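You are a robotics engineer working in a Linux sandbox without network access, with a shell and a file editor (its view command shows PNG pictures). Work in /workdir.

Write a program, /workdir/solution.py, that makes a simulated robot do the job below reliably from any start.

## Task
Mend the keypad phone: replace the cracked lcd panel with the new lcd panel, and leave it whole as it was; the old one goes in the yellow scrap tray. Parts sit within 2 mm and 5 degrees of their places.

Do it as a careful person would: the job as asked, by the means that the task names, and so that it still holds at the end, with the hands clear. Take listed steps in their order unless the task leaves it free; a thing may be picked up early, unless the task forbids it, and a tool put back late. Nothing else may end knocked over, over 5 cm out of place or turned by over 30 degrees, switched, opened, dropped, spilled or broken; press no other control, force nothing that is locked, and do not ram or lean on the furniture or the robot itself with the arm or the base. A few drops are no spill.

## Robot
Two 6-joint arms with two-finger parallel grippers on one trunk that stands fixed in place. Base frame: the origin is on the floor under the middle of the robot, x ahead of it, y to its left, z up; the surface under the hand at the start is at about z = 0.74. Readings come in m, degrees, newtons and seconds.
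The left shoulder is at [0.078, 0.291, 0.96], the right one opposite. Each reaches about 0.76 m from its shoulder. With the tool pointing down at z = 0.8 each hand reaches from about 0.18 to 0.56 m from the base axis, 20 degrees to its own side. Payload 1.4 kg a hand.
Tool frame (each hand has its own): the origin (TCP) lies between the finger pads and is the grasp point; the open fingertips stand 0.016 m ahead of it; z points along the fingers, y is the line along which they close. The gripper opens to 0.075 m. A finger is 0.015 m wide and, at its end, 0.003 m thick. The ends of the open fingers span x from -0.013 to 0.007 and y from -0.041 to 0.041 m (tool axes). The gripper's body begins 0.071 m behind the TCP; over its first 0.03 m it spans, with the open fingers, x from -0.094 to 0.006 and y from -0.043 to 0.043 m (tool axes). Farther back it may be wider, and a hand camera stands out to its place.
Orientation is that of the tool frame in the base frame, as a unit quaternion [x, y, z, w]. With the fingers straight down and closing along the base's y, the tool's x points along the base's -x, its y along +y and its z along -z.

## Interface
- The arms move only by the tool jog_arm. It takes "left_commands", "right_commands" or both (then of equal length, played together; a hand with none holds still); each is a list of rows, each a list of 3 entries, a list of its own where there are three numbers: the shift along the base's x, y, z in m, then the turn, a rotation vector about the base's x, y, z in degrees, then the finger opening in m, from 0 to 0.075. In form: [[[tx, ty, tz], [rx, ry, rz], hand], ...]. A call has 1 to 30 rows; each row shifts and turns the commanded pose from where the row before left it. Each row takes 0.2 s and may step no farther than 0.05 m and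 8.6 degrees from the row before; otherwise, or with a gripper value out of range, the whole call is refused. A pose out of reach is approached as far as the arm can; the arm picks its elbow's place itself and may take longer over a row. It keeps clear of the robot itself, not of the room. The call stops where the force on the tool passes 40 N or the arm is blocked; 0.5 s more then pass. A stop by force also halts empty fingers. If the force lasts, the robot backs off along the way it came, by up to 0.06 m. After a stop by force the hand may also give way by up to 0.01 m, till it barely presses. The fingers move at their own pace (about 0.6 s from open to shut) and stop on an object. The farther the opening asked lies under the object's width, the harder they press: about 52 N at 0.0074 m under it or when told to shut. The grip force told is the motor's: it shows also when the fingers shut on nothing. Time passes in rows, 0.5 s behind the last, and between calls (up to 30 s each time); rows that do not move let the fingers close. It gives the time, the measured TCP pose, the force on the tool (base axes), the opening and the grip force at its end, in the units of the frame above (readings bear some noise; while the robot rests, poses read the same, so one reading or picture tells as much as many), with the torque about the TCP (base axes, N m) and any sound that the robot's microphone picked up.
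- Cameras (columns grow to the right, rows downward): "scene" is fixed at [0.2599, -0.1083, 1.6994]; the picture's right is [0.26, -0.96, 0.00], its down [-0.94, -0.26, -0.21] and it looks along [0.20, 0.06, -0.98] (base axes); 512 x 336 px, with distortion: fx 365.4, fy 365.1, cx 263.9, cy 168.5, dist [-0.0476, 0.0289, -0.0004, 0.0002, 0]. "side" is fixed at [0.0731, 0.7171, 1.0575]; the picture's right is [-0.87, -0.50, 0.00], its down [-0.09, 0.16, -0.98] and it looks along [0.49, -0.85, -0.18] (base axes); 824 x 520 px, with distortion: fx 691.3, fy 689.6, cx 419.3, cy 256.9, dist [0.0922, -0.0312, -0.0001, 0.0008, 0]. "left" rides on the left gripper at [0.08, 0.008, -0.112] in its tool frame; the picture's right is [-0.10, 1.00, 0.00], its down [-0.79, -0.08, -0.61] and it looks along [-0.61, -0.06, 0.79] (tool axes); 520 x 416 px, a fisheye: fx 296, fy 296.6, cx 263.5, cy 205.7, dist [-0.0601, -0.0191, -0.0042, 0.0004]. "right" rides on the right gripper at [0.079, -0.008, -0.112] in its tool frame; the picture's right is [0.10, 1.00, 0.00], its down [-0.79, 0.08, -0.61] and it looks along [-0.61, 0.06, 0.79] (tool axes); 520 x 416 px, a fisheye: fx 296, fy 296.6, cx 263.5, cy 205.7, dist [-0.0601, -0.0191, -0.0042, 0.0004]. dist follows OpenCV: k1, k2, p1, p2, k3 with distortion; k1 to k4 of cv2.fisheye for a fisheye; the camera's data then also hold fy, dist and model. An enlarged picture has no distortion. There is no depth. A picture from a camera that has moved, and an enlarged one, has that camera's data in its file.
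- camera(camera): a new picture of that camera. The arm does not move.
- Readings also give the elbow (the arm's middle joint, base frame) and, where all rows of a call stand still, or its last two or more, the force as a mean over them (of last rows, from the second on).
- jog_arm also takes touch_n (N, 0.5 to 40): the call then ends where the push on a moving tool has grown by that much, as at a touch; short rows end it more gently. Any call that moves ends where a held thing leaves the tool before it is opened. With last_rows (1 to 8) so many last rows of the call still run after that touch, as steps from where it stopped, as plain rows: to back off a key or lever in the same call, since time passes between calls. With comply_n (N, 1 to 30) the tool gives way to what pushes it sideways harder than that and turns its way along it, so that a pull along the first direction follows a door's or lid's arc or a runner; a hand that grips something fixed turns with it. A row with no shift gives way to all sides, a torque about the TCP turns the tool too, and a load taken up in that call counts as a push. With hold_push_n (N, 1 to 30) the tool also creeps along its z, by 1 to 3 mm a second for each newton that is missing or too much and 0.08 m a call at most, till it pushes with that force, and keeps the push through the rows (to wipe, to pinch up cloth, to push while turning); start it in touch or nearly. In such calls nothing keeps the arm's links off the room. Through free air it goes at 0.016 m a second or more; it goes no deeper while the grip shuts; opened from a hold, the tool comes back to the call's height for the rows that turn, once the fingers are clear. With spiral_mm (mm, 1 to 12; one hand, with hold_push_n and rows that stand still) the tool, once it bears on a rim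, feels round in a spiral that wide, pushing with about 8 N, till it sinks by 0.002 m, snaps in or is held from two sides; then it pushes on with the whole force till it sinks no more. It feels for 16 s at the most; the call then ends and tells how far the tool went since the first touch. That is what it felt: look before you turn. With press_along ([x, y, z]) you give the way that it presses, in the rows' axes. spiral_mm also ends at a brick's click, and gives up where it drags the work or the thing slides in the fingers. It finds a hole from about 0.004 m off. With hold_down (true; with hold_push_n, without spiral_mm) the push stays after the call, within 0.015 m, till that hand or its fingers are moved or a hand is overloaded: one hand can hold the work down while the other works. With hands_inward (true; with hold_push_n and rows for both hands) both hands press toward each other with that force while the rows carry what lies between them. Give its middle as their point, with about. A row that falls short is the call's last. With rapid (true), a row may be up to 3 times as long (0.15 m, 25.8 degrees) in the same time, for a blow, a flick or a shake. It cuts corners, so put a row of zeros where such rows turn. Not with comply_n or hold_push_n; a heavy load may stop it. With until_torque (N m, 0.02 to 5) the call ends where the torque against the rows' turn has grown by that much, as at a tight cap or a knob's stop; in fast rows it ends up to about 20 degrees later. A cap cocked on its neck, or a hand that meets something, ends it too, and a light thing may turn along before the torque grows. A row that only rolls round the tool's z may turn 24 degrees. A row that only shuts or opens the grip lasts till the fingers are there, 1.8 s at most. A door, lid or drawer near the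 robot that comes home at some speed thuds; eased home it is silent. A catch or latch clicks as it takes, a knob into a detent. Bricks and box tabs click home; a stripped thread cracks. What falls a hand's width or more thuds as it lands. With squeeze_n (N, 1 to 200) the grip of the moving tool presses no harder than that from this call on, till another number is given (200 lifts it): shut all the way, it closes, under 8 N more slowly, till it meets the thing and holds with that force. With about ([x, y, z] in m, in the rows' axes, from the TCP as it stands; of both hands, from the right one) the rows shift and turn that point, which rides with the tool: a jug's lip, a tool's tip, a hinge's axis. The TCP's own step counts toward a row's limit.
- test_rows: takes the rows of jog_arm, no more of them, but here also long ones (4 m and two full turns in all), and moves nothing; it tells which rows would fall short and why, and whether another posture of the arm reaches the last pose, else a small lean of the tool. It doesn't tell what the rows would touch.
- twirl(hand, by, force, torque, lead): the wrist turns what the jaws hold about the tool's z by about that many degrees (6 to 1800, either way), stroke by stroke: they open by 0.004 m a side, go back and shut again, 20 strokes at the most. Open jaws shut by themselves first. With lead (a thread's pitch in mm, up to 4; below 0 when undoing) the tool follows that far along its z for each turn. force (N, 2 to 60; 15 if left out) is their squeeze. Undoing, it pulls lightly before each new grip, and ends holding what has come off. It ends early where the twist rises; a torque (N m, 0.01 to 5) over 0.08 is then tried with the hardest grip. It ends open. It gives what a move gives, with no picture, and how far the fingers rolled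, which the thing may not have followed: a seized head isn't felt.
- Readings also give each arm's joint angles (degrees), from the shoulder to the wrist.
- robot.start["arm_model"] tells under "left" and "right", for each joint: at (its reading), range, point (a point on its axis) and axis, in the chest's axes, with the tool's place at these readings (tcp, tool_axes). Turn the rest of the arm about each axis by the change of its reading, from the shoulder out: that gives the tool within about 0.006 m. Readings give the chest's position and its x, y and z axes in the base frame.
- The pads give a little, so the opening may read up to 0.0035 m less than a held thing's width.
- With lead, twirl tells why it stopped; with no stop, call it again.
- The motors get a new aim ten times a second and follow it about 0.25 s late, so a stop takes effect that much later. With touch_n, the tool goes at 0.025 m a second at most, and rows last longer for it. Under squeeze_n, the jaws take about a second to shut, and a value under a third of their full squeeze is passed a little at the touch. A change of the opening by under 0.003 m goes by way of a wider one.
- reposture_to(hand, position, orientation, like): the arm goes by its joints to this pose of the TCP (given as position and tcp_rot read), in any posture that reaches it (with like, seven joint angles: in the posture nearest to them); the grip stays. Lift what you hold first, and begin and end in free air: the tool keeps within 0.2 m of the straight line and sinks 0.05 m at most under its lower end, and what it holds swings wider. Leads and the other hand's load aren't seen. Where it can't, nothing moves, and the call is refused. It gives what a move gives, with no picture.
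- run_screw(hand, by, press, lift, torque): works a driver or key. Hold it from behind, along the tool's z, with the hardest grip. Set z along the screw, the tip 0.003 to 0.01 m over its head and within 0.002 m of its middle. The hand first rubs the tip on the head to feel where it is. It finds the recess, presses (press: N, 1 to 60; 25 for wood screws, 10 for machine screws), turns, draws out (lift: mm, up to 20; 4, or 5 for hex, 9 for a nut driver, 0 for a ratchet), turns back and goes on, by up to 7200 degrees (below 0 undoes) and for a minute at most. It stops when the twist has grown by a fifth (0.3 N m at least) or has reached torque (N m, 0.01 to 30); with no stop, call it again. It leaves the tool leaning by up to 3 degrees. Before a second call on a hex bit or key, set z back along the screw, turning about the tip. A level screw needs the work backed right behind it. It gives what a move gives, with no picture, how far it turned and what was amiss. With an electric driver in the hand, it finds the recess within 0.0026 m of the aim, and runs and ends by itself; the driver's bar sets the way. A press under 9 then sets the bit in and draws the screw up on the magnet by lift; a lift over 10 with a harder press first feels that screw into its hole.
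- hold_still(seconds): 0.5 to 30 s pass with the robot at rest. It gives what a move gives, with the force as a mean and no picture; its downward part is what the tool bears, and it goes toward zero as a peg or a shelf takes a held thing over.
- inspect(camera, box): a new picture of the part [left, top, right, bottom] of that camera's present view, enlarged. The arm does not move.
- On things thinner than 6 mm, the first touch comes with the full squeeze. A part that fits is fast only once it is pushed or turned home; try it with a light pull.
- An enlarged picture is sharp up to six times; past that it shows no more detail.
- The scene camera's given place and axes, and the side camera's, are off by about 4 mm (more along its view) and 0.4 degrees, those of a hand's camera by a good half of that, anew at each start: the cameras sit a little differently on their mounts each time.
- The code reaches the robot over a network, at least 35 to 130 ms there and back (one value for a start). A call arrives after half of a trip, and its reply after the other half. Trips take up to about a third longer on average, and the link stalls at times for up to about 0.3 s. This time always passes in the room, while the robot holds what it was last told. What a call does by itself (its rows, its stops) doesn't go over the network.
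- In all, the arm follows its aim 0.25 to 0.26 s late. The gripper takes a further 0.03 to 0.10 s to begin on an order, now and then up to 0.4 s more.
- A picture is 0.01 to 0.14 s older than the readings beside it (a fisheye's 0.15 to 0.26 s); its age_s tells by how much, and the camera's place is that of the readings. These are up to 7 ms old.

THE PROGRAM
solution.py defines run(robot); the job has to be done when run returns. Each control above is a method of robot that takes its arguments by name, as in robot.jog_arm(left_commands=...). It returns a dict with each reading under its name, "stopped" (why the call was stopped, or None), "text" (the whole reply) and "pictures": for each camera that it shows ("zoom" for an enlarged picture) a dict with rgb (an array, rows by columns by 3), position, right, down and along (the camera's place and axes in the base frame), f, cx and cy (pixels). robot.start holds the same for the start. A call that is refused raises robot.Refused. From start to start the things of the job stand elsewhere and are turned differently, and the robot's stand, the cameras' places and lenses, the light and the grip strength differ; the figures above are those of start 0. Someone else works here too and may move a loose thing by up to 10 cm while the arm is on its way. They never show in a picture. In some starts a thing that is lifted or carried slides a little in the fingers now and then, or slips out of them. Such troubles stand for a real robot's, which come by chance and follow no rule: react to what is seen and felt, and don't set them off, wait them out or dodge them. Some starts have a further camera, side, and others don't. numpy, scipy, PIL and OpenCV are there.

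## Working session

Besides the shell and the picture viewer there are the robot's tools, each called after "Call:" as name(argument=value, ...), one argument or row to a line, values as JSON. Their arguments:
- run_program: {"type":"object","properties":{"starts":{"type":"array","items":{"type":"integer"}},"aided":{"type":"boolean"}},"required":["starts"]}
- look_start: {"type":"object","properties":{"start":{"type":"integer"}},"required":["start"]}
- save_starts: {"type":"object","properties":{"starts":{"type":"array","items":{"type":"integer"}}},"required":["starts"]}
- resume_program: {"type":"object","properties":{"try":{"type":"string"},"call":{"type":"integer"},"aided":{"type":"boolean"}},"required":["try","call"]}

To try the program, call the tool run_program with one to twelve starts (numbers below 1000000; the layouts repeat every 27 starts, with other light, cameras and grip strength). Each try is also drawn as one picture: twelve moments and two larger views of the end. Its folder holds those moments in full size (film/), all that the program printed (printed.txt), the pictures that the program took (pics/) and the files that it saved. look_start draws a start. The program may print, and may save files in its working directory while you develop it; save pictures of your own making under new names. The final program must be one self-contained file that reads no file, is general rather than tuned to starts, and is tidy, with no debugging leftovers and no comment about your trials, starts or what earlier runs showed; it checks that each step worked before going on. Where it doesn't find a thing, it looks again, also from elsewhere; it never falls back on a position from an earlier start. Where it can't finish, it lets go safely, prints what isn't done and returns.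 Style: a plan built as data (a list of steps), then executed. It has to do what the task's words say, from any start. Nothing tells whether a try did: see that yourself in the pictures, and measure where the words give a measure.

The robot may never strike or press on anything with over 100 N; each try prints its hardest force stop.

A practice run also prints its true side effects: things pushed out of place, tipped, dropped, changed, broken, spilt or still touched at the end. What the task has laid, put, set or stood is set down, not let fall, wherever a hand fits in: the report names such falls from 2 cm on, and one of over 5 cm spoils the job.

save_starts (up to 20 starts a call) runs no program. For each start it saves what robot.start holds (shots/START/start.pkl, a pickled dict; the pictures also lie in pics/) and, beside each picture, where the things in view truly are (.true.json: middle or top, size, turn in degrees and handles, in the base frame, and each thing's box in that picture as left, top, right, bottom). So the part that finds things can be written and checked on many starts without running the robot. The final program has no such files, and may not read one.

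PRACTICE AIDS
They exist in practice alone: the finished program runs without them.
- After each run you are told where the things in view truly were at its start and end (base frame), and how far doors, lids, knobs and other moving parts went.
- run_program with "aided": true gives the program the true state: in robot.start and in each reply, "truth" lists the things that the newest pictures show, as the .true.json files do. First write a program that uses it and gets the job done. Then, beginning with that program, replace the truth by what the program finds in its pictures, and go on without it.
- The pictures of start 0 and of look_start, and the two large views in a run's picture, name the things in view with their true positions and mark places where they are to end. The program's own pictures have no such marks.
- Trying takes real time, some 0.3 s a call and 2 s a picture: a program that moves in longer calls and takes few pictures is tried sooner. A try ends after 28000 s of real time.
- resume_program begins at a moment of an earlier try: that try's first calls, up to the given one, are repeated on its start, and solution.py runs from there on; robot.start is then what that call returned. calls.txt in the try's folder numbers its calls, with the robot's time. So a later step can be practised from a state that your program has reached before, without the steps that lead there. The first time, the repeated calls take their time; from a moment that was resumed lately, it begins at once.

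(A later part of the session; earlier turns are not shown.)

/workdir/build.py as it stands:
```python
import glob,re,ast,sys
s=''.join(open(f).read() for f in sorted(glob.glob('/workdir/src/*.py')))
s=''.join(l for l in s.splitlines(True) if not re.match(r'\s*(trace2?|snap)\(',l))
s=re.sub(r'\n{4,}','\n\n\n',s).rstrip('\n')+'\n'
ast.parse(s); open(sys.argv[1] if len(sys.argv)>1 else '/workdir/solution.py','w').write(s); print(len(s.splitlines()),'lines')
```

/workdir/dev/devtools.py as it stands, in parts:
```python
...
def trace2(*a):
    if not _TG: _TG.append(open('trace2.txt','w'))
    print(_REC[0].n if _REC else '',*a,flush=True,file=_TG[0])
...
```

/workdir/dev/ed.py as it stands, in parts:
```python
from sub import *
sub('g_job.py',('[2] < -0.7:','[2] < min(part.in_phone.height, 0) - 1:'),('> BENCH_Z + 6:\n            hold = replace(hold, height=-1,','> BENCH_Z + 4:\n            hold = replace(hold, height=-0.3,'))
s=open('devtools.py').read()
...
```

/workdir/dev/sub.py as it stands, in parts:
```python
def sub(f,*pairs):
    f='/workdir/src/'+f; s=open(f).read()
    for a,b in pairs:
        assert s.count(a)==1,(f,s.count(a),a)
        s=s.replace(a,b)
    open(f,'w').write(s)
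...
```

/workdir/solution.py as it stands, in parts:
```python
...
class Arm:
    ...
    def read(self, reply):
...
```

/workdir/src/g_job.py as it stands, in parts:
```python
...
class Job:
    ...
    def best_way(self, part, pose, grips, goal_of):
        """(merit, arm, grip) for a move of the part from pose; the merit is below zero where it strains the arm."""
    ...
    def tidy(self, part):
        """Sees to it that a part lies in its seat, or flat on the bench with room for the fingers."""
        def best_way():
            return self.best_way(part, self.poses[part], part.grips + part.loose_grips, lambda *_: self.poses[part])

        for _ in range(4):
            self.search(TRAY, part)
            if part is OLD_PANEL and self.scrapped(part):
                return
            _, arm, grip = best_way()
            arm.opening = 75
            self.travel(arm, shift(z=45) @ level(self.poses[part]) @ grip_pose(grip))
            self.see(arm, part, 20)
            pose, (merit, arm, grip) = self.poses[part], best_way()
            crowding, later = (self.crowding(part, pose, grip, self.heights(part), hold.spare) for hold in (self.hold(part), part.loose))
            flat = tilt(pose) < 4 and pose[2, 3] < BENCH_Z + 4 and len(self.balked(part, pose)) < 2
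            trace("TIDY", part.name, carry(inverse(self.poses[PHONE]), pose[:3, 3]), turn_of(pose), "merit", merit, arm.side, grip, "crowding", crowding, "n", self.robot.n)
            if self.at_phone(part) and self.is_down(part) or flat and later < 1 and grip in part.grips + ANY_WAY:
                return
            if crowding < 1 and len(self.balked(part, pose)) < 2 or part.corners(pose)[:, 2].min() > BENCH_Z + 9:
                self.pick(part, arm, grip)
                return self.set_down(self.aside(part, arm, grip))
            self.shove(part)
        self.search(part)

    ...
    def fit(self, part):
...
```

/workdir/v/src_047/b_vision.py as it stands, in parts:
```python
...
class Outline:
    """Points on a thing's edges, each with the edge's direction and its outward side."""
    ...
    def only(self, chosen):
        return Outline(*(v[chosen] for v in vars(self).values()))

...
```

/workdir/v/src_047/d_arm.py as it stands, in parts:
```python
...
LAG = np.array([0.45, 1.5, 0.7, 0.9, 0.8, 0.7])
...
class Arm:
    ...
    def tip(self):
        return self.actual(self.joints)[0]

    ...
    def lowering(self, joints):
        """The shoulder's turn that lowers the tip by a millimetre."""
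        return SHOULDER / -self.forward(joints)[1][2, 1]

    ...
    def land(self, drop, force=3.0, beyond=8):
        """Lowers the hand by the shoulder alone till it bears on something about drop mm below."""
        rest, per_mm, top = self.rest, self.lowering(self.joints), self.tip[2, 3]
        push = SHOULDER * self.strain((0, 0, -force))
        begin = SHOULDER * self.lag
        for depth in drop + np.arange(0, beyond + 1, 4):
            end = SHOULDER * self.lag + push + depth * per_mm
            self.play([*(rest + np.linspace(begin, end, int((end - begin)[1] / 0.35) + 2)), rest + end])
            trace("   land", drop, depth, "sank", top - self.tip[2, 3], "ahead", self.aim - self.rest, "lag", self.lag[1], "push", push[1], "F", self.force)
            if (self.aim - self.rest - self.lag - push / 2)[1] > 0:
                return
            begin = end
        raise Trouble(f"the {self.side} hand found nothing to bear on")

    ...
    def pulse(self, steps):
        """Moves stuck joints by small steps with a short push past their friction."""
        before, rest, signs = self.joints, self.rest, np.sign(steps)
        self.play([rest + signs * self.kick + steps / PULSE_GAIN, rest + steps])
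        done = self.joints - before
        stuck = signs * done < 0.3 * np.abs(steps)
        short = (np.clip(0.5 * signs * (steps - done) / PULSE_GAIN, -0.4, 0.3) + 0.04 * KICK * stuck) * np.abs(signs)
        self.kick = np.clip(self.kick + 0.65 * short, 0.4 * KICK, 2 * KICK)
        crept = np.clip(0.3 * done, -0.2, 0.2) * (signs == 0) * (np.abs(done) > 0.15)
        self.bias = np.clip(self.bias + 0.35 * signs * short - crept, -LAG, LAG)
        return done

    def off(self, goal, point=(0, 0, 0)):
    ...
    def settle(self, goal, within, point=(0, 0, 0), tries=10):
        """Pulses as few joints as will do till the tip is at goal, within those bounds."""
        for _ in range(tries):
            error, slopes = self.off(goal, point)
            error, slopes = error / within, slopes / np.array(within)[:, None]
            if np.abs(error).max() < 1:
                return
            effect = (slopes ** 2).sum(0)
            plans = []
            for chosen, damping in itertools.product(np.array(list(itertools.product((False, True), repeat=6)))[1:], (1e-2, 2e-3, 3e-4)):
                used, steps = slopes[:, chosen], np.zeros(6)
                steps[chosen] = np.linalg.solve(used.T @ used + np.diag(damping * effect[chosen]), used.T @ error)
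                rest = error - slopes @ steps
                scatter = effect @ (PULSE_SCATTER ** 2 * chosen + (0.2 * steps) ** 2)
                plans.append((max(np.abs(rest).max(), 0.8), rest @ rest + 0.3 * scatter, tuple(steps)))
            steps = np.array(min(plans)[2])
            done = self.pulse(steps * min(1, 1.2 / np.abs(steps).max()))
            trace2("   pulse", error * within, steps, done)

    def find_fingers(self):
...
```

```bash
cd /workdir && cat src/a_geom.py src/c_shapes.py src/e_bench.py src/f_parts.py
```

```text
import copy
import itertools
import time
from dataclasses import dataclass, replace

import cv2
import numpy as np
from scipy.ndimage import gaussian_filter1d
from scipy.spatial.transform import Rotation

cv2.setNumThreads(1)


# ---------------------------------------------------------------- geometry (mm, 4 x 4 poses)

def turn(vector):
    """Rotation matrix of a rotation vector in degrees."""
    return cv2.Rodrigues(np.radians(np.asarray(vector, float)))[0]


def turn_of(matrix):
    return np.degrees(Rotation.from_matrix(matrix[:3, :3]).as_rotvec())


def frame(place=(0, 0, 0), axes=None):
    pose = np.eye(4)
    pose[:3, 3] = place
    if axes is not None:
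        pose[:3, :3] = axes
    return pose


def shift(x=0.0, y=0.0, z=0.0):
    return frame((x, y, z))


def spin(x=0.0, y=0.0, z=0.0):
    return frame(axes=turn((x, y, z)))


def nudged(step):
    return frame(step[:3], turn(step[3:]))


def inverse(pose):
    return frame(-pose[:3, :3].T @ pose[:3, 3], pose[:3, :3].T)


def carry(pose, points):
    return np.asarray(points, float) @ pose[:3, :3].T + pose[:3, 3]


def gap(goal, pose):
    """The shift and the turn, in the outer axes, that lead from pose to goal."""
    return np.r_[goal[:3, 3] - pose[:3, 3], turn_of(goal[:3, :3] @ pose[:3, :3].T)]


def moved(pose, step):
    return frame(pose[:3, 3] + step[:3], turn(step[3:]) @ pose[:3, :3])


def heading(pose):
    return np.degrees(np.arctan2(pose[1, 0], pose[0, 0]))


def tilt(pose):
    return np.degrees(np.arccos(np.clip(pose[2, 2], -1, 1)))


def level(pose):
    return frame(pose[:3, 3], turn((0, 0, heading(pose))))


def squared(axes):
    u, _, v = np.linalg.svd(np.array(axes, float))
    return u @ v


def pointing(place, azimuth, lean):
    """Fingers down, the tool's x toward azimuth, the fingertips tipped that way by lean."""
    return frame(place, turn((0, 0, azimuth)) @ np.diag([1.0, -1, -1]) @ turn((0, lean, 0)))


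def corners(low, high):
    return np.array(list(itertools.product(*zip(low, high))), float)


# ---------------------------------------------------------------- shapes (mm)
# The holder's frame stands on the bench under the middle of the phone: x across it, y toward the keypad end.

HOLDER = Shape(rectangle((-33.55, 33.55), (-87.55, 87.55), 8, 5.8, 5, slack=0.5)
               + rectangle((-13, 13), (-70, -58), 25.9, pitch=2.5, sides="swe")
               + rectangle((-13, 13), (58, 70), 25.9, pitch=2.5, sides="nwe")
               + circle(-25, -78, 9.8, 4) + circle(25, -78, 9.8, 4) + circle(-25, 78, 9.8, 4) + circle(25, 78, 9.8, 4),
               [((-24.3, -57.3, 23), (24.3, 57.3, 26.5)), ((-12.8, -69.8, 9), (12.8, 69.8, 25.5)), ((-7, -88, 12), (7, -70, 28)),
                ((-33, -87, 0), (33, 87, 7.5))])
OPEN_FRONT = Shape(rectangle((-17.97, 17.97), (4.16, 46.16), 27.95, slack=0.2) + rectangle((-24, 24), (-57, 57), 26.4, 7.3, slack=0.05))

# A loose thing's frame lies in the middle of its underside.
COVER_SHAPE = Shape(rectangle((-24, 24), (-57, 57), 5.55, 7.3) + circle(0, -18.78, 5.55, 4.7, 16)
                    + rectangle((-7, 7), (-42.9, -32.65), 5.55, pitch=1.8, sides="ns", slack=1)
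                    + rectangle((-17, 17), (-56.5, 0), 5.55, sides="s", slack=1), [((-24, -57, 0), (24, 57, 5.4))])
BATTERY = rectangle((-17.05, 17.05), (-1.9, 46.2), 11, pitch=3, slack=1)
LOUDSPEAKER = ellipse(0, -38, 5.2, 8.05, 5.55, 20)
CAMERA_MODULE = circle(0, -19, 7, 3, 16) + rectangle((-4.2, 4.2), (-23.2, -14.8), 5.4, pitch=1.5, slack=0.3)
HOUSING_SHAPE = Shape(rectangle((-24, 24), (-57, 57), 7.2, 7.3) + rectangle((-21.7, 21.7), (-55, -7.4), 11.2, 5.2, sides="nwe")
                      + circle(0, -18.95, 11.2, 2.96) + BATTERY + rectangle((-18.7, 18.7), (46.3, 55.3), 10.1, pitch=3, sides="n"),
                      [((-23.8, -56.8, 0), (23.8, 56.8, 7)), ((-21.5, -54.8, 6), (21.5, -7.7, 10.9)), ((-16.8, -8, 6), (16.8, 54, 10))])
BOARD_SHAPE = Shape(rectangle((-21.2, 21.2), (-54.4, 54.4), 1, 4.5, slack=0.3)
                    + rectangle((-14.05, 11.9), (-4.7, 10.15), 2, pitch=2.5, slack=0.3)
                    + rectangle((-17.05, 16.8), (14.3, 44.1), 2, pitch=3, slack=0.3) + LOUDSPEAKER,
                    [((-21.2, -54.4, -0.2), (21.2, 54.4, 0.8))])
PANEL_SHAPE = Shape(rectangle((-17.52, 17.52), (-23, 23), 3.1, pitch=2.5) + foot((-17.5, 17.5), (-23, 23), 0, pitch=4)
                    + rectangle((-17.52, 17.52), (-23, 23), 3.1, pitch=4, sides="s", slack=1)
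                    + rectangle((-10, 10), (11, 23), 3.2, pitch=2, sides="swe", slack=1), [((-17.5, -23, 0), (17.5, 23, 3))])
GREEN_DOT = Shape(circle(0, -10.57, 3.2, 6, 28))
TRAY_SHAPE = Shape(rectangle((-45, 45), (-55, 55), 24, 10, 50) + rectangle((-45, 45), (-55, 55), 0, 10, 50),
                   [((-45, -55, 0), (45, 55, 4)), ((-45, -55, 0), (-38, 55, 24)), ((38, -55, 0), (45, 55, 24)),
                    ((-45, -55, 0), (45, -48, 24)), ((-45, 48, 0), (45, 55, 24))])

# A finger's outline as its hand's camera sees it: (tool x, distance outside the opening, tool z), from the tool's end.
FINGER_LINES = (((4.0, 0.18, 0), (-3.0, 0.18, 0), 4), ((-7.7, 0.18, -3.25), (-16.7, 0.15, -13.5), 8),
                ((6.35, 3.15, -3.15), (6.25, 7.2, -26), 10), ((6.4, 8.7, -30.9), (6.5, 12.9, -41.1), 8),
                ((6.1, 1.2, -0.2), (6.1, 2.0, -0.2), 3))
TCP_TO_TIP = shift(z=16)


def finger_shape(opening):
    points, along = [], []
    for side, (start, end, count) in itertools.product((-1, 1), FINGER_LINES):
        start, end = (np.array([x, side * (opening / 2 + out), z]) for x, out, z in (start, end))
        points += list(np.linspace(start, end, count))
        along += [(end - start) / np.linalg.norm(end - start)] * count
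    return Shape(Outline(points, along, np.zeros((len(points), 3)), 1.0))


def finger_hull(shut, opening):
    """Points on the fingers' skin while they close from opening to shut."""
    return np.array([(x, side * y, z) for z, back, thick in ((0, -3, 2), (-4, -8, 3), (-13, -17, 5), (-26, -27, 7), (-41, -42, 13))
                     for x in np.linspace(back, 6, 6) for y in np.linspace(shut / 2 + 3, opening / 2 + thick, 4) for side in (-1, 1)])


def hand_blocks(tip, opening):
    """Boxes round the fingers and the gripper's body."""
    blocks = [(tip, (-110, -60, -130), (9, 60, -72))]
    for side, (back, thick, low, high) in itertools.product(
            (-1, 1), ((-12, 5, -7, 1), (-21, 7, -17, -7), (-33, 10, -30, -17), (-55, 16, -45, -30), (-95, 26, -75, -45))):
        ys = sorted((side * (opening / 2 - 0.7), side * (opening / 2 + thick)))
        blocks.append((tip, (back, ys[0], low), (7.5, ys[1], high)))
    return blocks


# ---------------------------------------------------------------- the bench from above, by colour

BENCH_Z = 740.0
CELL = 2.0
GRID = np.stack(np.meshgrid(np.arange(160, 740, CELL), np.arange(-320, 440, CELL), [BENCH_Z], indexing="ij"), -1)[:, :, 0]
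BENCH_RGB = np.array([0.28, 0.43, 0.60], np.float32)
# Hue (degrees), saturation and value ranges in a picture balanced on the bench's blue.
COLOURS = {"bench": ((190, 230), (0.3, 1), (0.25, 0.9)), "red": ((-25, 14), (0.35, 1), (0.2, 9)),
           "orange": ((10, 40), (0.28, 1), (0.15, 9)), "yellow": ((32, 62), (0.45, 1), (0.2, 9)),
           "green": ((100, 175), (0.25, 1), (0.1, 9)), "pale": ((-180, 180), (0, 0.3), (0.3, 9)),
           "white": ((-180, 180), (0, 0.3), (0.6, 9)), "grey": ((-180, 180), (0, 0.35), (0, 0.6)),
           "dark": ((-180, 180), (0, 0.75), (0, 0.42))}


def colours_in(picture, rgb):
    """For each colour, which of these samples from the picture have it."""
    blue = picture.rgb[picture.rgb[..., 2] > 1.15 * picture.rgb[..., 0] + 15]
    gain = BENCH_RGB / np.median(blue, axis=0) if len(blue) > 500 else np.float32(1 / 255)
    hue, saturation, value = np.moveaxis(cv2.cvtColor(rgb * gain, cv2.COLOR_RGB2HSV), 2, 0)
    return {name: ((hue - h[0]) % 360 <= h[1] - h[0]) & (s[0] <= saturation) & (saturation <= s[1]) & (v[0] <= value) & (value <= v[1])
            for name, (h, s, v) in COLOURS.items()}


def colours_at(picture, points):
    return colours_in(picture, picture.sample(picture.project(points.reshape(-1, 3)).reshape(*points.shape[:2], 2)))


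def cover_patch(picture, colour, points, pose, span):
    """The level pose near pose at which the hull of a thing's points covers its colour and no bench, and how well it does."""
    colours = colours_in(picture, picture.rgb[::3, ::3])
    votes = colours[colour].astype(int) - colours["bench"]

    def covered(trial):
        hull = cv2.convexHull((picture.project(carry(trial, points)) * 16 / 3).astype(np.int32))
        return cv2.fillConvexPoly(np.zeros(votes.shape, np.uint8), hull, 1, shift=4) > 0

    for step in np.geomspace(span / 2, 0.5, 16):
        trials = [pose @ shift(x, y) @ spin(z=angle) for x, y, angle in itertools.product((0, -step, step), repeat=3)]
        pose = max(trials, key=lambda trial: votes[covered(trial)].sum())
    inside = covered(pose)
    return Fit(pose, votes[inside].sum() / max(colours[colour].sum(), 0.2 * inside.sum(), 1))


class TopView:
    """What pictures show on a level plane over the bench, cell by cell."""

    def __init__(self, pictures, height=0.0, blocks=()):
        self.known = np.zeros(GRID.shape[:2], bool)
        self.colours = {name: self.known for name in COLOURS}
        points = (GRID + (0, 0, height)).reshape(-1, 3)
        for picture in pictures:
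            eye = picture.pose[:3, 3]
            steep = np.hypot(*(points - eye)[:, :2].T) < 1.8 * (eye[2] - points[:, 2])
            shown = steep & picture.holds(picture.project(points), 0)
            shown[shown] = ~screened(eye, points[shown], blocks)
            fresh = shown.reshape(self.known.shape) & ~self.known
            self.colours = {name: self.colours[name] | (has & fresh)
                            for name, has in colours_at(picture, points.reshape(GRID.shape)).items()}
            self.known = self.known | fresh

    def spots(self, pattern, near=None, keep=3):
        """The level poses, anywhere or near a pose, at which a pattern of (colours, half size, centre) patches fits best, with their scores."""
        reach = int(max(np.hypot(*np.add(half, np.abs(centre))) for _, half, centre in pattern) / CELL) + 1
        cells = np.stack(np.meshgrid(*2 * [np.arange(-reach, reach + 1) * CELL], indexing="ij"), -1)
        layers = [(np.any([self.colours[name] for name in names.split()], axis=0) + 0.4 * ~self.known).astype(np.float32)
                  for names, _, _ in pattern]
        angles, scores = np.arange(0, 360, 7.5), []
        for angle in angles:
            own, covered, score, total = cells @ turn((0, 0, angle))[:2, :2], False, 0.0, 0.0
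            for layer, (_, half, centre) in zip(layers, pattern):
                inside = (np.abs(own - centre) <= half).all(2)
                kernel, covered = (inside & ~covered).astype(np.float32), covered | inside
                weight = float(kernel.sum()) ** 0.3
                match = cv2.filter2D(layer, -1, kernel / kernel.sum(), borderType=cv2.BORDER_CONSTANT)
                score, total = score + weight * np.log(0.05 + 0.95 * match), total + weight
            scores.append(np.exp(score / total))
        best, turns = np.max(scores, axis=0), angles[np.argmax(scores, axis=0)]
        if near is not None:
            best = best * (np.linalg.norm(GRID[..., :2] - near[:2, 3], axis=2) < 120)
        peaks = np.flatnonzero(best >= cv2.dilate(best, np.ones((21, 21))))
        return [(best.flat[peak], frame(GRID.reshape(-1, 3)[peak], turn((0, 0, turns.flat[peak]))))
                for peak in peaks[np.argsort(-best.flat[peaks])[:keep]]]


def cells_of(points):
    return tuple(np.clip(np.round((points - GRID[0, 0])[:, :2] / CELL).astype(int), 0, np.subtract(GRID.shape[:2], 1)).T)


def under(points):
    """The cells under the hull of some points."""
    hull = cv2.convexHull(np.round((points - GRID[0, 0])[:, 1::-1] / CELL).astype(np.int32))
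    return cv2.fillConvexPoly(np.zeros(GRID.shape[:2], np.uint8), hull, 1) > 0


# ---------------------------------------------------------------- the things of the job

@dataclass(eq=False)
class Thing:
    name: str
    size: tuple
    pattern: list  # (colours, half size, centre) patches as seen from above; the earlier ones cover the later
    shape: Shape = None

    def corners(self, pose, margin=0):
        half = np.divide(self.size[:2], 2) + margin
        return carry(pose, corners((*-half, 0), (*half, self.size[2])))


@dataclass
class Hold:
    """How the fingers come to a part."""
    height: float  # of the fingertips over the part's underside
    spare: float  # opening beyond the part's width
    lands: bool  # whether the fingertips are set on what lies beside the part
    snug: float = None  # a smaller spare for that, where it is a narrow ledge


@dataclass(eq=False)
class Part(Thing):
    seat: np.ndarray = None  # its place in the holder's frame
    play: float = 1.3  # how far its corners may lie beside that place
    squeeze: float = 25.0
    give: float = 0.4  # how much less than its width the opening reads
    in_phone: Hold = None
    loose: Hold = None
    grips: tuple = ()  # (azimuth, lean, y) of the hand in the part's frame that suit the phone, the best first
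    loose_grips: tuple = ()  # further ones for moves that keep away from the phone
    lead: np.ndarray = None  # where, from its seat, it first touches the phone on its way in
    riders: tuple = ()  # (name, outline) of the small parts that lie loose on it
    pushes: tuple = ()  # (force along the holder's x, y, z in N, roll in degrees) that bring it home from there

    def width(self, grip):
        return self.size[1 if grip[0] % 180 == 0 else 0]


def wiggle(down, side, roll, count=8):
    angles = np.arange(count) * 2 * np.pi / count
    return tuple((side * np.cos(angle), side * np.sin(angle), -down, roll * np.sin(2 * angle)) for angle in angles)


PRESS = tuple((0, 0, -down, 0) for down in (8, 13, 18, 18, 12, 6))
MIDDLE = (0, 0)
PHONE = Thing("phone", (68, 176, 34), [("dark pale", (3, 3), (0, -19)), ("red", (24, 57), MIDDLE),
                                      ("pale dark bench", (34, 88), MIDDLE), ("bench", (60, 110), MIDDLE)], HOLDER)
TRAY = Thing("scrap tray", (90, 110, 24), [("yellow orange pale", (30, 30), MIDDLE), ("yellow", (45, 55), MIDDLE), ("bench dark", (53, 63), MIDDLE)],
             TRAY_SHAPE)
TRAY_FLOOR = 4.0
OVER_PHONE = ((270, 0), (270, 5), (270, 10), (270, 14))
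ANY_WAY = ((270, 0), (90, 0), (270, -15), (90, -15))
OFF_CENTRE = ((270, 0, 28), (270, 0, -28), (90, 0, 28), (90, 0, -28))
COVER = Part("cover", (48, 114, 5.55), [("dark pale", (3, 3), (0, -19)), ("red", (24, 57), MIDDLE), ("bench dark", (40, 73), MIDDLE)], COVER_SHAPE,
             seat=shift(z=34), in_phone=Hold(1.4, 27, False), loose=Hold(0, 14, True), grips=OVER_PHONE,
             loose_grips=ANY_WAY + OFF_CENTRE, lead=shift(z=2.5), pushes=wiggle(4, 2.5, 1) + PRESS)
HOUSING = replace(COVER, name="rear housing", size=(48, 114, 11.2), shape=HOUSING_SHAPE, seat=shift(z=27), in_phone=Hold(1.7, 27, False),
                  riders=(("battery", BATTERY),), pattern=[("white", (16, 22), (0, 22)), ("grey", (24, 57), MIDDLE), ("bench", (40, 73), MIDDLE)])
BOARD = Part("board", (42.4, 108.8, 3), [("pale dark red orange", (16, 14), (0, 29)), ("pale dark red orange", (11, 9), (0, -38)),
                                         ("green", (21, 54), MIDDLE), ("bench dark pale", (28, 61), MIDDLE)], BOARD_SHAPE,
             seat=shift(z=28.5), squeeze=22, give=1.4, in_phone=Hold(-1.2, 18, True, 3.6), loose=Hold(0, 10, True),
             grips=((270, 0, -2), (270, 5, -5), (270, 10, -8), (270, 14, -8)), loose_grips=ANY_WAY, lead=shift(z=3),
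             riders=(("loudspeaker", LOUDSPEAKER), ("camera module", CAMERA_MODULE)), pushes=wiggle(2, 2.5, 1) + ((0, 0, -3, 0),))
FLEX = ("orange red", (9, 5), (0, 17))
ROUND_PANEL = ("bench dark yellow", (23, 28), MIDDLE), ("bench yellow", (42, 48), MIDDLE)
NEW_PANEL = Part("new panel", (35, 46, 3.1), [("green", (4, 4), (0, -10.5)), FLEX, ("pale", (17.5, 23), MIDDLE), *ROUND_PANEL],
                 PANEL_SHAPE + GREEN_DOT, seat=shift(0, -23.88, 25.45), play=0.6, give=1.0, in_phone=Hold(0, 9, True), loose=Hold(0, 14, True),
                 grips=((270, 5), (270, 9), (270, 13), (270, 17)),
                 loose_grips=tuple((azimuth, lean) for lean in (0, -15, -25, -35, -42) for azimuth in (270, 90, 180, 0)),
                 lead=shift(1.7, 1.7, 2.0) @ spin(2.3, -2.2, 0),
                 pushes=tuple((-side, -side, -down, roll) for side, down, roll in (
                     (1, 1, 0), (1.5, 1, 0), (2, 1, 0), (2.5, 1, 0), (2.5, 1, 0), (2.5, 2.5, 0), (2.5, 3.5, 0.8), (2.5, 3.5, 1.5), (2.5, 3.5, 0),
                     (2.5, 4.5, -0.8), (2.5, 4.5, -1.5), (2.5, 4.5, 0), (2.5, 5.5, 0.8), (2.5, 5.5, 1.5), (2.5, 5.5, 0), (2.5, 6, -1.5), (2.5, 6, 0))))
OLD_PANEL = replace(NEW_PANEL, name="cracked panel", shape=PANEL_SHAPE,
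                    pattern=[FLEX, ("pale orange", (4, 4), (0, -10.5)), ("pale orange", (17.5, 23), MIDDLE), *ROUND_PANEL])
PANELS = (OLD_PANEL, NEW_PANEL)
PARTS = (*PANELS, BOARD, HOUSING, COVER)
```

```bash
cd /workdir && cat src/b_vision.py; cat dev/ehead.py dev/e20.py dev/all.py; cat mk.sh dev/sum.sh dev/rec.sh dev/r.sh
```

```text
# ---------------------------------------------------------------- pictures

class Picture:
    def __init__(self, data, pose=None):
        self.rgb = np.asarray(data["rgb"], np.float32)
        self.size = np.array(self.rgb.shape[1::-1])
        self.focal = np.array([data["f"], data.get("fy", data["f"])])
        self.centre = np.array([data["cx"], data["cy"]])
        self.lens, self.dist = data.get("model"), data.get("dist")
        axes = squared(np.array([data["right"], data["down"], data["along"]]).T)
        self.pose = frame(np.array(data["position"]) * 1000, axes) if pose is None else pose

    def pixels(self, seen):
        """Pixels of points given in the camera's frame."""
        flat = seen[:, :2] / np.maximum(seen[:, 2:], 1e-3)
        if self.lens == "fisheye":
            radius = np.hypot(seen[:, 0], seen[:, 1]) + 1e-9
            angle = np.arctan2(radius, seen[:, 2])
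            bent = angle * np.polyval([*self.dist[::-1], 1], angle ** 2)
            flat = seen[:, :2] * (bent / radius)[:, None]
        elif self.lens:
            k1, k2, _, _, k3 = self.dist
            flat = flat * np.polyval([k3, k2, k1, 1], np.minimum((flat ** 2).sum(1), 1.5))[:, None]
        return flat * self.focal + self.centre

    def project(self, points):
        return self.pixels(carry(inverse(self.pose), points))

    def holds(self, pixels, margin=3):
        return ((pixels > margin) & (pixels < self.size - 1 - margin)).all(1)

    def sample(self, pixels):
        pixels = pixels.astype(np.float32)
        return cv2.remap(self.rgb, pixels[..., 0], pixels[..., 1], cv2.INTER_LINEAR, borderMode=cv2.BORDER_REPLICATE)

    def box_round(self, points, margin, least=0):
        pixels = self.project(points)
        margin = max(margin, (least - np.ptp(pixels, axis=0).max()) / 2)
        low = np.clip(pixels.min(0) - margin, 0, self.size - 30)
        high = np.clip(pixels.max(0) + margin, low + 30, self.size)
        return [int(v) for v in (*low, *high)]


class Outline:
    """Points on a thing's edges, each with the edge's direction and its outward side."""

    def __init__(self, points, along, outward, slack):
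        self.points, self.along, self.outward = (np.array(v, float) for v in (points, along, outward))
        self.slack = np.broadcast_to(slack, len(self.points))

    def __add__(self, other):
        return Outline(*(np.concatenate([a, b]) for a, b in zip(vars(self).values(), vars(other).values())))

    def only(self, chosen):
        return Outline(*(v[chosen] for v in vars(self).values()))

    def at(self, pose):
        axes = pose[:3, :3].T
        return Outline(carry(pose, self.points), self.along @ axes, self.outward @ axes, self.slack)


def flat_outline(points, outward, z, slack):
    outward = np.c_[np.array(outward, float), np.zeros(len(points))]
    return Outline(np.c_[np.array(points, float), np.full(len(points), z)], np.cross((0, 0, 1), outward), outward, slack)


def rectangle(xs, ys, z, radius=0.0, pitch=4.0, sides="nsew", slack=0.1):
    """The rim of a level face. slack tells how far the wall under it may face the camera."""
    points, outward = [], []
    inset = max(radius, 0.7)
    for side, normal, edge, span in (("s", (0, -1), ys[0], xs), ("n", (0, 1), ys[1], xs),
                                     ("w", (-1, 0), xs[0], ys), ("e", (1, 0), xs[1], ys)):
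        if side in sides:
            count = max(2, round((span[1] - span[0] - 2 * inset) / pitch))
            for t in np.linspace(span[0] + inset, span[1] - inset, 2 * count + 1)[1::2]:
                points.append((t, edge) if side in "ns" else (edge, t))
                outward.append(normal)
    for i, j in itertools.product((0, 1), repeat=2):
        if radius > 2 and "we"[i] in sides and "sn"[j] in sides:
            sign = np.array([2 * i - 1, 2 * j - 1])
            for angle in np.radians((15, 45, 75)):
                normal = sign * (np.cos(angle), np.sin(angle))
                points.append((xs[i], ys[j]) + radius * (normal - sign))
                outward.append(normal)
    return flat_outline(points, outward, z, slack)


def foot(xs, ys, z, radius=0.0, pitch=4.0):
    """The lower rim of upright walls, which shows only where they face the camera."""
    rim = rectangle(xs, ys, z, radius, pitch)
    return Outline(rim.points, rim.along, -rim.outward, -0.1)


def ellipse(x, y, z, a, b, count=12):
    angles = np.arange(count) * 2 * np.pi / count
    round_ = np.c_[np.cos(angles), np.sin(angles)]
    normals = round_ / (a, b)
    return flat_outline((x, y) + round_ * (a, b), normals / np.linalg.norm(normals, axis=1)[:, None], z, 1.0)


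def circle(x, y, z, radius, count=12):
    return ellipse(x, y, z, radius, radius, count)


def screened(eye, points, blocks):
    """Which points lie behind one of the blocks (pose, low corner, high corner) as seen from eye."""
    hidden = np.zeros(len(points), bool)
    for pose, low, high in blocks:
        start = carry(inverse(pose), points)
        way = carry(inverse(pose), eye) - start + 1e-9
        near, far = (low - start) / way, (high - start) / way
        enter, leave = np.minimum(near, far).max(1), np.maximum(near, far).min(1)
        hidden |= (enter < leave) & (enter > 0.002) & (enter < 1)
    return hidden


def find_edges(picture, pixels, normals, reach):
    """How far along each normal the likeliest colour edge lies, and how strong it is."""
    steps = np.arange(-reach - 2, reach + 2.01, 0.25)
    line = pixels[:, None] + normals[:, None] * steps[None, :, None]
    across = normals[:, None, ::-1] * (-1.5, 1.5)
    profile = sum(picture.sample(line + k * across) for k in (-1, 0, 1)) / 3
    slope = 4 * np.linalg.norm(gaussian_filter1d(profile, 2.5, axis=1, order=1), axis=2)
    peak = np.zeros(slope.shape, bool)
    peak[:, 8:-8] = (slope[:, 8:-8] >= slope[:, 7:-9]) & (slope[:, 8:-8] > slope[:, 9:-7])
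    best = np.clip((peak * np.sqrt(slope) * np.exp(-0.5 * (steps / reach) ** 2)).argmax(1), 1, len(steps) - 2)
    rows = np.arange(len(pixels))
    before, at, after = (slope[rows, best + k] for k in (-1, 0, 1))
    between = np.clip(0.5 * (before - after) / np.minimum(before - 2 * at + after, -1e-6), -1, 1)
    return steps[best] + 0.25 * between, at * peak[rows, best]


class Shape:
    """An outline and the boxes (low corner, high corner) of the same thing that can hide parts of it."""

    def __init__(self, outline, boxes=()):
        self.outline, self.boxes = outline, list(boxes)

    def __add__(self, other):
        return Shape(self.outline + other.outline, self.boxes + other.boxes)

    def behind(self, others):
        return Shape(self.outline, self.boxes + [box for other in others for box in other.boxes])

    def at(self, pose):
        """The shape after a shift."""
        return Shape(self.outline.at(pose), [carry(pose, box) for box in self.boxes])

    def blocks(self, pose):
        return [(pose, low, high) for low, high in self.boxes]

    def seen(self, picture, pose, blocks):
        """The outline's points that show in the picture, their pixels and the edges' normals there."""
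        placed, eye = self.outline.at(pose), picture.pose[:3, 3]
        sight = eye - placed.points
        facing = (sight * placed.outward).sum(1) / np.linalg.norm(sight, axis=1)
        pixels = picture.project(placed.points)
        shown = (facing < placed.slack) & picture.holds(pixels) & ~screened(eye, placed.points, [*blocks, *self.blocks(pose)])
        tangents = picture.project(placed.points + 0.05 * placed.along) - pixels
        normals = tangents[:, ::-1] * (1, -1) / (np.linalg.norm(tangents, axis=1)[:, None] + 1e-9)
        return self.outline.points[shown], pixels[shown], normals[shown]


class Fit:
    """A pose, the share and count of outline points that lie on edges, and the pose's uncertainty."""

    def __init__(self, pose, share=0.0, count=0, spread=np.full(6, 99.0)):
        self.pose, self.share, self.count, self.spread = pose, share, count, spread


LOOSE = (30, 30, 30, 15, 15, 15)


def track(picture, shape, pose, reaches=(12, 8, 5, 3, 2, 2), blocks=(), doubt=LOOSE, prior=None):
    """Fits a shape to the picture's edges, starting from pose. doubt is how far it may be from prior."""
    prior = pose if prior is None else prior
    view = inverse(picture.pose)
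    firmness = 0.5 / np.array(doubt, float)
    for reach in reaches:
        points, pixels, normals = shape.seen(picture, pose, blocks)
        if len(points) < 8:
            return Fit(pose)
        offsets, strength = find_edges(picture, pixels, normals, reach)
        edges = pixels + normals * offsets[:, None]

        def misfit(trial):
            return ((picture.pixels(carry(view @ trial, points)) - edges) * normals).sum(1)

        errors = misfit(pose)
        slopes = np.array([(misfit(pose @ nudged(0.01 * axis)) - errors) / 0.01 for axis in np.eye(6)]).T
        away = inverse(prior) @ pose
        away = np.r_[away[:3, 3], turn_of(away)]
        step = np.zeros(6)
        for scale in np.geomspace(reach, max(0.3, reach / 6), 6):
            weights = (strength > 3) / (1 + ((errors + slopes @ step) / scale) ** 2)
            normal = slopes.T @ (slopes * weights[:, None]) + np.diag(firmness ** 2)
            step = -np.linalg.solve(normal, slopes.T @ (weights * errors) + firmness ** 2 * away)
        pose = pose @ nudged(step)
    good = (np.abs(misfit(pose)) < 0.7) & (strength > 3)
    return Fit(pose, good.mean(), good.sum(), 0.5 * np.sqrt(np.diag(np.linalg.inv(normal))))


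def edge_field(picture, blur):
    """For each pixel, the cosine and sine of twice the edge normal's angle, scaled by how clear the edge is."""
    image = cv2.GaussianBlur(picture.rgb, (0, 0), 1.0)
    gx, gy = (cv2.Sobel(image, -1, *order, scale=1 / 8) for order in ((1, 0), (0, 1)))
    xx, yy, xy = ((a * b).sum(2) for a, b in ((gx, gx), (gy, gy), (gx, gy)))
    return cv2.GaussianBlur(np.dstack([xx - yy, 2 * xy]) / (xx + yy + 25)[..., None], (0, 0), blur)


def sweep(picture, shape, poses, span, blocks=(), keep=4):
    """The level shifts of the poses, up to span, that lay the outline best on the picture's edges."""
    scale = picture.focal[0] / np.linalg.norm(poses[0][:3, 3] - picture.pose[:3, 3])
    pitch = max(3 / scale, span / 20)
    field = edge_field(picture, 0.7 * pitch * scale)
    steps = np.arange(-round(span / pitch), round(span / pitch) + 1) * pitch
    shifts = np.array([(x, y, 0) for x in steps for y in steps])
    found = []
    for pose in poses:
        points, _, normals = shape.seen(picture, pose, blocks)
        if len(points) < 8:
            continue
        pixels = picture.project((carry(pose, points) + shifts[:, None]).reshape(-1, 3)).reshape(len(shifts), -1, 2)
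        values = cv2.remap(field, *np.moveaxis(pixels.astype(np.float32), 2, 0), cv2.INTER_LINEAR)
        doubled = np.c_[normals[:, 0] ** 2 - normals[:, 1] ** 2, 2 * normals[:, 0] * normals[:, 1]]
        scores = (values * doubled).sum(2).mean(1).reshape(len(steps), -1).astype(np.float32)
        peaks = np.flatnonzero(scores >= cv2.dilate(scores, np.ones((3, 3))))
        found += [(scores.flat[peak], shift(*shifts[peak]) @ pose) for peak in peaks]
    return [pose for _, pose in sorted(found, key=lambda item: -item[0])[:keep]]


def about(pose, turns=(0,), lifts=(0,)):
    return [shift(z=lift) @ pose @ spin(z=angle) for angle in turns for lift in lifts]


def locate(picture, shape, guesses, span, blocks=(), doubt=LOOSE, keep=4, enough=0.85):
    """The best fit of a shape within span of one of the guessed poses."""
    best = Fit(guesses[0])
    for guess, reaches in itertools.product(sweep(picture, shape, guesses, span, blocks, keep), ((5, 3), (12, 8, 5, 3))):
        fit = track(picture, shape, guess, reaches + (3, 2, 2), blocks, doubt)
        if fit.count > best.count:
            best = fit
        if best.share > enough:
            break
    return best


def refit(picture, shape, pose, blocks, doubt, span):
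    """The fit of a shape that should be very near pose, but may have slid within span."""
    fit = max((track(picture, shape, pose, reaches + (3, 3, 2, 2), blocks, doubt) for reaches in ((5,), (12, 8, 5))), key=lambda each: each.share)
    if fit.share > 0.8:
        return fit
    wide = locate(picture, shape, about(pose, (0, -5, 5), (0, -3)), span, blocks, 4 * np.array(doubt), keep=6)
    return max(fit, wide, key=lambda each: each.share)


def run(robot):
    import traceback
    rec=Recorder(robot)
    try: main(rec)
    except Exception as e: trace('CRASH',traceback.format_exc()); print('CRASH',repr(e)[:200])
    save_all(rec)
def main(robot):
    job=robot.job=Job(robot); seed=int(job.scene.rgb.sum())%100003; rng=np.random.default_rng(seed)
    hit={COVER:rng.choice([1,2,9]),HOUSING:rng.choice([1,2,9]),BOARD:rng.choice([1,2,9]),OLD_PANEL:rng.choice([1,2,9,9]),NEW_PANEL:rng.choice([1,2,9])}
    trace('HITS',{k.name:int(v) for k,v in hit.items()})
    dropping(job,lambda part,n,rng: rng.uniform(0.05,1.0) if n==hit[part] else None)
    steps(job)
def main(robot):
    job=robot.job=Job(robot); steps(job)
#!/bin/bash
# dev build: core + dev tools + experiment
cd /workdir; cat src/[a-y]_*.py dev/devtools.py > dev/core.py; cat dev/core.py "$@" > solution.py; python3 -c "import ast;ast.parse(open('solution.py').read())"
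#!/bin/bash
for d in "$@"; do for r in /workdir/runs/${d}_*; do echo "## $(basename $r) $(grep -a '===== end' $r/trace.txt) snaps $(grep -ac 'None snap' $r/trace.txt) $(grep -a 'rider.*False' $r/trace2.txt | wc -l) regrips $(( $(grep -ac '^  grip' $r/trace.txt) - $(grep -ac '^PICK' $r/trace.txt) ))"; grep -a "TROUBLE\|GAVE\|CRASH\|DROPPED\|SHOVE" $r/trace.txt | cut -c1-170; grep -a -A12 Traceback $r/printed.txt | tail -8; done; done
#!/bin/bash
for d in "$@"; do for r in /workdir/runs/${d}*; do echo "## $(basename $r)"; grep -a "TROUBLE\|GAVE\|CRASH\|DROPPED\|TIDY\|SHOVE\|  wide\|LOOSE" $r/trace.txt | grep -av "on purpose" | sed 's/  */ /g; s/\[ /[/g; s/\(\.[0-9]\)[0-9]\([] ]\)/\1\2/g; s/TROUBLE .* the \(.* arm was\|fingers missed\)/TROUBLE \1/' | cut -c1-150; done; done
#!/bin/bash
# r.sh run call first [last] : build a resuming solution
cat > /workdir/dev/res.py <<X
def main(robot):
    job=resume(robot,'$1',$2); steps(job,$3,${4:-99})
X
/workdir/mk.sh dev/ehead.py dev/res.py
```

```bash
cd /workdir && grep -n "copy\.\(copy\|deepcopy\)" src/*.py dev/devtools.py; head -20 dev/devtools.py; cat > dev/lint.py <<'E'
import ast,sys,collections
s=open(sys.argv[1] if len(sys.argv)>1 else '/workdir/solution.py').read(); t=ast.parse(s)
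names=collections.Counter(n.id for n in ast.walk(t) if isinstance(n,ast.Name) and isinstance(n.ctx,ast.Load))
attrs=collections.Counter(n.attr for n in ast.walk(t) if isinstance(n,ast.Attribute) and isinstance(n.ctx,ast.Load))
for n in t.body:
    if isinstance(n,(ast.Import,ast.ImportFrom)):
        for a in n.names:
            if not names[a.asname or a.name]: print('unused import',a.name)
    if isinstance(n,(ast.FunctionDef,ast.ClassDef)) and not names[n.name]: print('unused',n.name)
    if isinstance(n,ast.Assign):
        for x in ast.walk(n):
            if isinstance(x,ast.Name) and isinstance(x.ctx,ast.Store) and not names[x.id]: print('unused',x.id)
    if isinstance(n,ast.ClassDef):
        for m in n.body:
            if isinstance(m,ast.FunctionDef) and not m.name.startswith('__') and not attrs[m.name]: print('unused method',n.name,m.name)
for n in ast.walk(t):
    if isinstance(n,ast.Attribute) and isinstance(n.ctx,ast.Store) and not attrs[n.attr]: print('unused attr',n.attr,n.lineno)
    if isinstance(n,ast.FunctionDef):
        st={x.id for x in ast.walk(n) if isinstance(x,ast.Name) and isinstance(x.ctx,ast.Store)}|{a.arg for a in n.args.args}
        ld={x.id for x in ast.walk(n) if isinstance(x,ast.Name) and isinstance(x.ctx,ast.Load)}
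        for u in st-ld-{'_','self'}: print('unused local',n.name,u)
import builtins
defined={x.id for x in ast.walk(t) if isinstance(x,ast.Name) and isinstance(x.ctx,ast.Store)}|{x.name for x in ast.walk(t) if isinstance(x,(ast.FunctionDef,ast.ClassDef))}|{x.arg for x in ast.walk(t) if isinstance(x,ast.arg)}|{(a.asname or a.name) for x in ast.walk(t) if isinstance(x,(ast.Import,ast.ImportFrom)) for a in x.names}|{x.name for x in ast.walk(t) if isinstance(x,ast.ExceptHandler)}
for k in names:
    if k not in defined and not hasattr(builtins,k): print('undefined',k)
print('longest line',max(map(len,s.splitlines())))
E
python3 build.py && python3 dev/lint.py
```

```text
import pickle as _pk, os as _os
np.set_printoptions(precision=2,suppress=True,linewidth=250,floatmode='fixed')
_TF=[]; _REC=[]
def trace(*a):
    if not _TF: _TF.append(open('trace.txt','w'))
    print(*[round(float(x),2) if isinstance(x,(float,np.floating)) else x for x in a],flush=True,file=_TF[0])
_TG=[]
def trace2(*a):
    if not _TG: _TG.append(open('trace2.txt','w'))
    print(_REC[0].n if _REC else '',*a,flush=True,file=_TG[0])
THINGS={t.name:t for t in (PHONE,TRAY,*PARTS)}
def arm_state(a): return {k:v for k,v in vars(a).items() if k not in('robot','lens','reply','play')}
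def job_state(j):
    d={k:v for k,v in vars(j).items() if k not in('robot','arms','scene','poses','load','bare','strange','fast','astray','misses','travel','balks')}
    d2=dict(fast=[t.name for t in j.fast])
    return dict(arms=[arm_state(a) for a in j.arms],poses={t.name:p for t,p in j.poses.items()},load=j.load and (j.load.arm.side,j.load.part.name,j.load.grip,j.load.held),more=d,sets=d2,astray={t.name:p for t,p in j.astray.items()},bare=None if j.bare is None else np.packbits([j.bare,j.strange]))
class Recorder:
    def __init__(s,robot): s.r=robot; s.start=robot.start; s.Refused=robot.Refused; s.log=[]; s.n=0; s.job=None; s.states={}; _REC.append(s)
    def keep(s):
        if s.job: s.states[s.n]=_pk.dumps(job_state(s.job))
1581 lines
unused import copy
unused method Outline only
unused run
unused local land top
unused local settle done
unused local tidy merit
unused attr force 523
unused attr spread 261
longest line 159
```

```bash
cd /workdir && cp -r src v/src_048 && grep -n "\.only(\|spread\|\.force\b\|copy\." src/*.py dev/devtools.py dev/sn.py | cut -c1-200; sed -n 20,200p dev/devtools.py; cat dev/sub.py dev/sn.py
```

```text
src/b_vision.py:167:    def __init__(self, pose, share=0.0, count=0, spread=np.full(6, 99.0)):
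src/b_vision.py:168:        self.pose, self.share, self.count, self.spread = pose, share, count, spread
src/d_arm.py:109:        self.force = np.array(reply[side + "_contact_force"])
src/d_arm.py:221:            trace("   land", drop, depth, "sank", top - self.tip[2, 3], "ahead", self.aim - self.rest, "lag", self.lag[1], "push", push[1], "F", self.force)
src/d_arm.py:290:        trace("fingers", self.side, fit.share, gap(inverse(tip) @ fit.pose, np.eye(4)), fit.spread)
dev/devtools.py:34:def show(a,tag=''): trace(tag,'n',a.robot.n,'tip',a.tip[:3,3],'aim-q',a.aim-a.joints,'F',a.force,'w',a.width)
        if s.job: s.states[s.n]=_pk.dumps(job_state(s.job))
    def __getattr__(s,name):
        def f(**kw):
            s.keep()
            r=getattr(s.r,name)(**kw); s.n+=1
            s.log.append((name,kw,{k:v for k,v in r.items() if k!='pictures'}))
            if r.get('stopped') or r.get('heard'): trace('  [call %d]'%s.n,r.get('stopped'),r.get('heard'))
            return r
        return f
SNAPS={}
def snap(tag,picture,**more):
    k='%03d%s'%(_REC[0].n if _REC else 0,tag); SNAPS[k]=dict(vars(picture),**more); SNAPS[k]['rgb']=picture.rgb.astype(np.uint8)
def save_all(rec):
    rec.keep(); _pk.dump(dict(start=rec.start,log=rec.log,snaps=SNAPS,states=rec.states,room=(rec.job.bare,rec.job.strange) if rec.job else None),open('log.pkl','wb'))
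def show(a,tag=''): trace(tag,'n',a.robot.n,'tip',a.tip[:3,3],'aim-q',a.aim-a.joints,'F',a.force,'w',a.width)
def resume(robot,run,call):
    d=_pk.load(open('/workdir/runs/%s/log.pkl'%run,'rb')); robot.start=d['start']; robot.n=call
    st=_pk.loads(d['states'][call]); j=robot.job=Job(robot); j.bare,j.strange=d["room"]; j.__dict__.update(st['more'])
    for a,v in zip(j.arms,st['arms']): a.__dict__.update(v)
    j.poses={THINGS[k]:p for k,p in st['poses'].items()}
    if st['load']: j.load=Load(j.arms[st['load'][0]=='right'],THINGS[st['load'][1]],*st['load'][2:])
    j.fast={THINGS[n] for n in st['sets']['fast']}; j.astray={THINGS[k]:p for k,p in st.get('astray',{}).items()}
    if st.get('bare') is not None: j.bare,j.strange=np.unpackbits(st['bare'])[:2*j.bare.size].reshape(2,*j.bare.shape)>0
    return j
def steps(job,first=0,last=99):
    for step in PLAN[first:last]:
        trace('=====',step[0],'n',job.robot.n)
        if not carry_out(job,*step): print('not done:',step[0]); trace('GAVE UP'); return
    trace('===== end n',job.robot.n)
def fixed(job,cam,tag,lo,hi,M=None):
    P=Picture(job.robot.start['pictures'][cam]); p=Picture(job.robot.inspect(camera=cam,box=P.box_round(carry(job.poses[PHONE] if M is None else M,corners(lo,hi)),5))['pictures']['zoom']); snap(tag,p)

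def dropping(job,choose,salt=0):
    "opens the fingers in mid-carry where choose(part, count, rng) gives a share of the way"
    rng=np.random.default_rng(int(job.scene.rgb.sum())%100003+salt); counts={}; travel=job.travel
    def trav(arm,goal):
        if not job.load: return travel(arm,goal)
        part=job.load.part; counts[part]=counts.get(part,0)+1; share=choose(part,counts[part],rng)
        if share is None: return travel(arm,goal)
        play=arm.play
        def cut(aims,**o):
            del arm.play; k=max(1,int(share*(len(aims)-4))); aims=np.array(aims[:k+3])
            poses=[arm.forward(a)[0]@inverse(TCP_TO_TIP) for a in (arm.aim,*aims)]
            rows=[[(s[:3]/1000).tolist(),s[3:].tolist(),0.0 if i<k else (arm.width+3)/1000] for i,s in enumerate(gap(b,a) for a,b in zip(poses,poses[1:]))]
            for f in range(0,len(rows),30): arm.read(job.robot.jog_arm(**{arm.side+'_commands':rows[f:f+30]},rapid=True))
            arm.aim=aims[-1]; arm.opening=arm.width; arm.stopped=bool(arm.reply['stopped'])
            trace('DROPPED',part.name,share,carry(inverse(job.poses[PHONE]),job.load.pose[:3,3]),'n',job.robot.n)
            raise Trouble('dropped on purpose')
        arm.play=cut
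        return travel(arm,goal)
    job.travel=trav
def sub(f,*pairs):
    f='/workdir/src/'+f; s=open(f).read()
    for a,b in pairs:
        assert s.count(a)==1,(f,s.count(a),a)
        s=s.replace(a,b)
    open(f,'w').write(s)
def between(f,a,b,new):
    f='/workdir/src/'+f; s=open(f).read(); i=s.index(a); j=s.index(b,i+1) if b else len(s); open(f,'w').write(s[:i]+new+s[j:])
# usage: sn.py run key [key...] : draws the fits of the snaps whose names start with the keys
from off import *
def shown(p,k,sc=1.0):
    im=None; bl=hand_blocks(p.tip,p.width) if hasattr(p,'tip') else []
    if hasattr(p,'fit'):
        sh=THINGS[p.part].shape if hasattr(p,'part') else (finger_shape(p.width) if 'fing' in k else HOLDER)
        im=draw(p,carry(p.fit,sh.seen(p,p.fit,[] if 'fing' in k else bl)[0]),(255,0,255),sc)
    else: im=draw(p,np.zeros((0,3)),sc=sc)
    cv2.putText(im,k,(3,14),0,.5,(0,255,255),1); return im
if __name__=='__main__':
    S=rsn(sys.argv[1]); keys=sys.argv[2:]
    if not keys: print(list(S))
    else:
        ks=[k for q in keys for k in S if k.startswith(q) or q==k[3:]]
        out([shown(S[k],k,1.0 if len(ks)>4 else 1.5) for k in ks],3 if len(ks)>4 else 2)
```

```bash
cd /workdir && python3 - <<'E'
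import sys; sys.path.insert(0,'dev')
from sub import *
sub('a_geom.py',('import copy\n',''))
sub('b_vision.py',('''    def only(self, chosen):
        return Outline(*(v[chosen] for v in vars(self).values()))

''',''),
('''class Fit:
    """A pose, the share and count of outline points that lie on edges, and the pose's uncertainty."""

    def __init__(self, pose, share=0.0, count=0, spread=np.full(6, 99.0)):
        self.pose, self.share, self.count, self.spread = pose, share, count, spread
''','''@dataclass
class Fit:
    """A pose, and the share and count of outline points that lie on edges there."""
    pose: np.ndarray
    share: float = 0.0
    count: int = 0
'''),(', 0.5 * np.sqrt(np.diag(np.linalg.inv(normal))))',')'))
sub('d_arm.py',('        self.force = np.array(reply[side + "_contact_force"])\n',''),
('rest, per_mm, top = self.rest, self.lowering(self.joints), self.tip[2, 3]','rest, per_mm = self.rest, self.lowering(self.joints)'),
('"sank", top - self.tip[2, 3],','"z", self.tip[2, 3],'),('"F", self.force)','"F", self.reply[self.side + "_contact_force"])'),
(', fit.spread)',')'),
('''            done = self.pulse(steps * min(1, 1.2 / np.abs(steps).max()))
            trace2("   pulse", error * within, steps, done)
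''','''            trace2("   pulse", error * within, steps)
            self.pulse(steps * min(1, 1.2 / np.abs(steps).max()))
'''),
('''        self.bias = np.clip(self.bias + 0.35 * signs * short - crept, -LAG, LAG)
        return done
''','''        self.bias = np.clip(self.bias + 0.35 * signs * short - crept, -LAG, LAG)
        trace2("     done", done, self.kick, self.bias)
'''))
sub('g_job.py',('pose, (merit, arm, grip) = self.poses[part], best_way()','pose, (_, arm, grip) = self.poses[part], best_way()'),('"merit", merit, arm.side, grip, "crowding"','arm.side, grip, "crowding"'))
E
sed -i "s/,'F',a.force//" dev/devtools.py; sed -i '1s/.*/import pickle as _pk, os as _os, copy/' dev/devtools.py
python3 build.py && python3 dev/lint.py
```

```text
1576 lines
unused run
longest line 159
```

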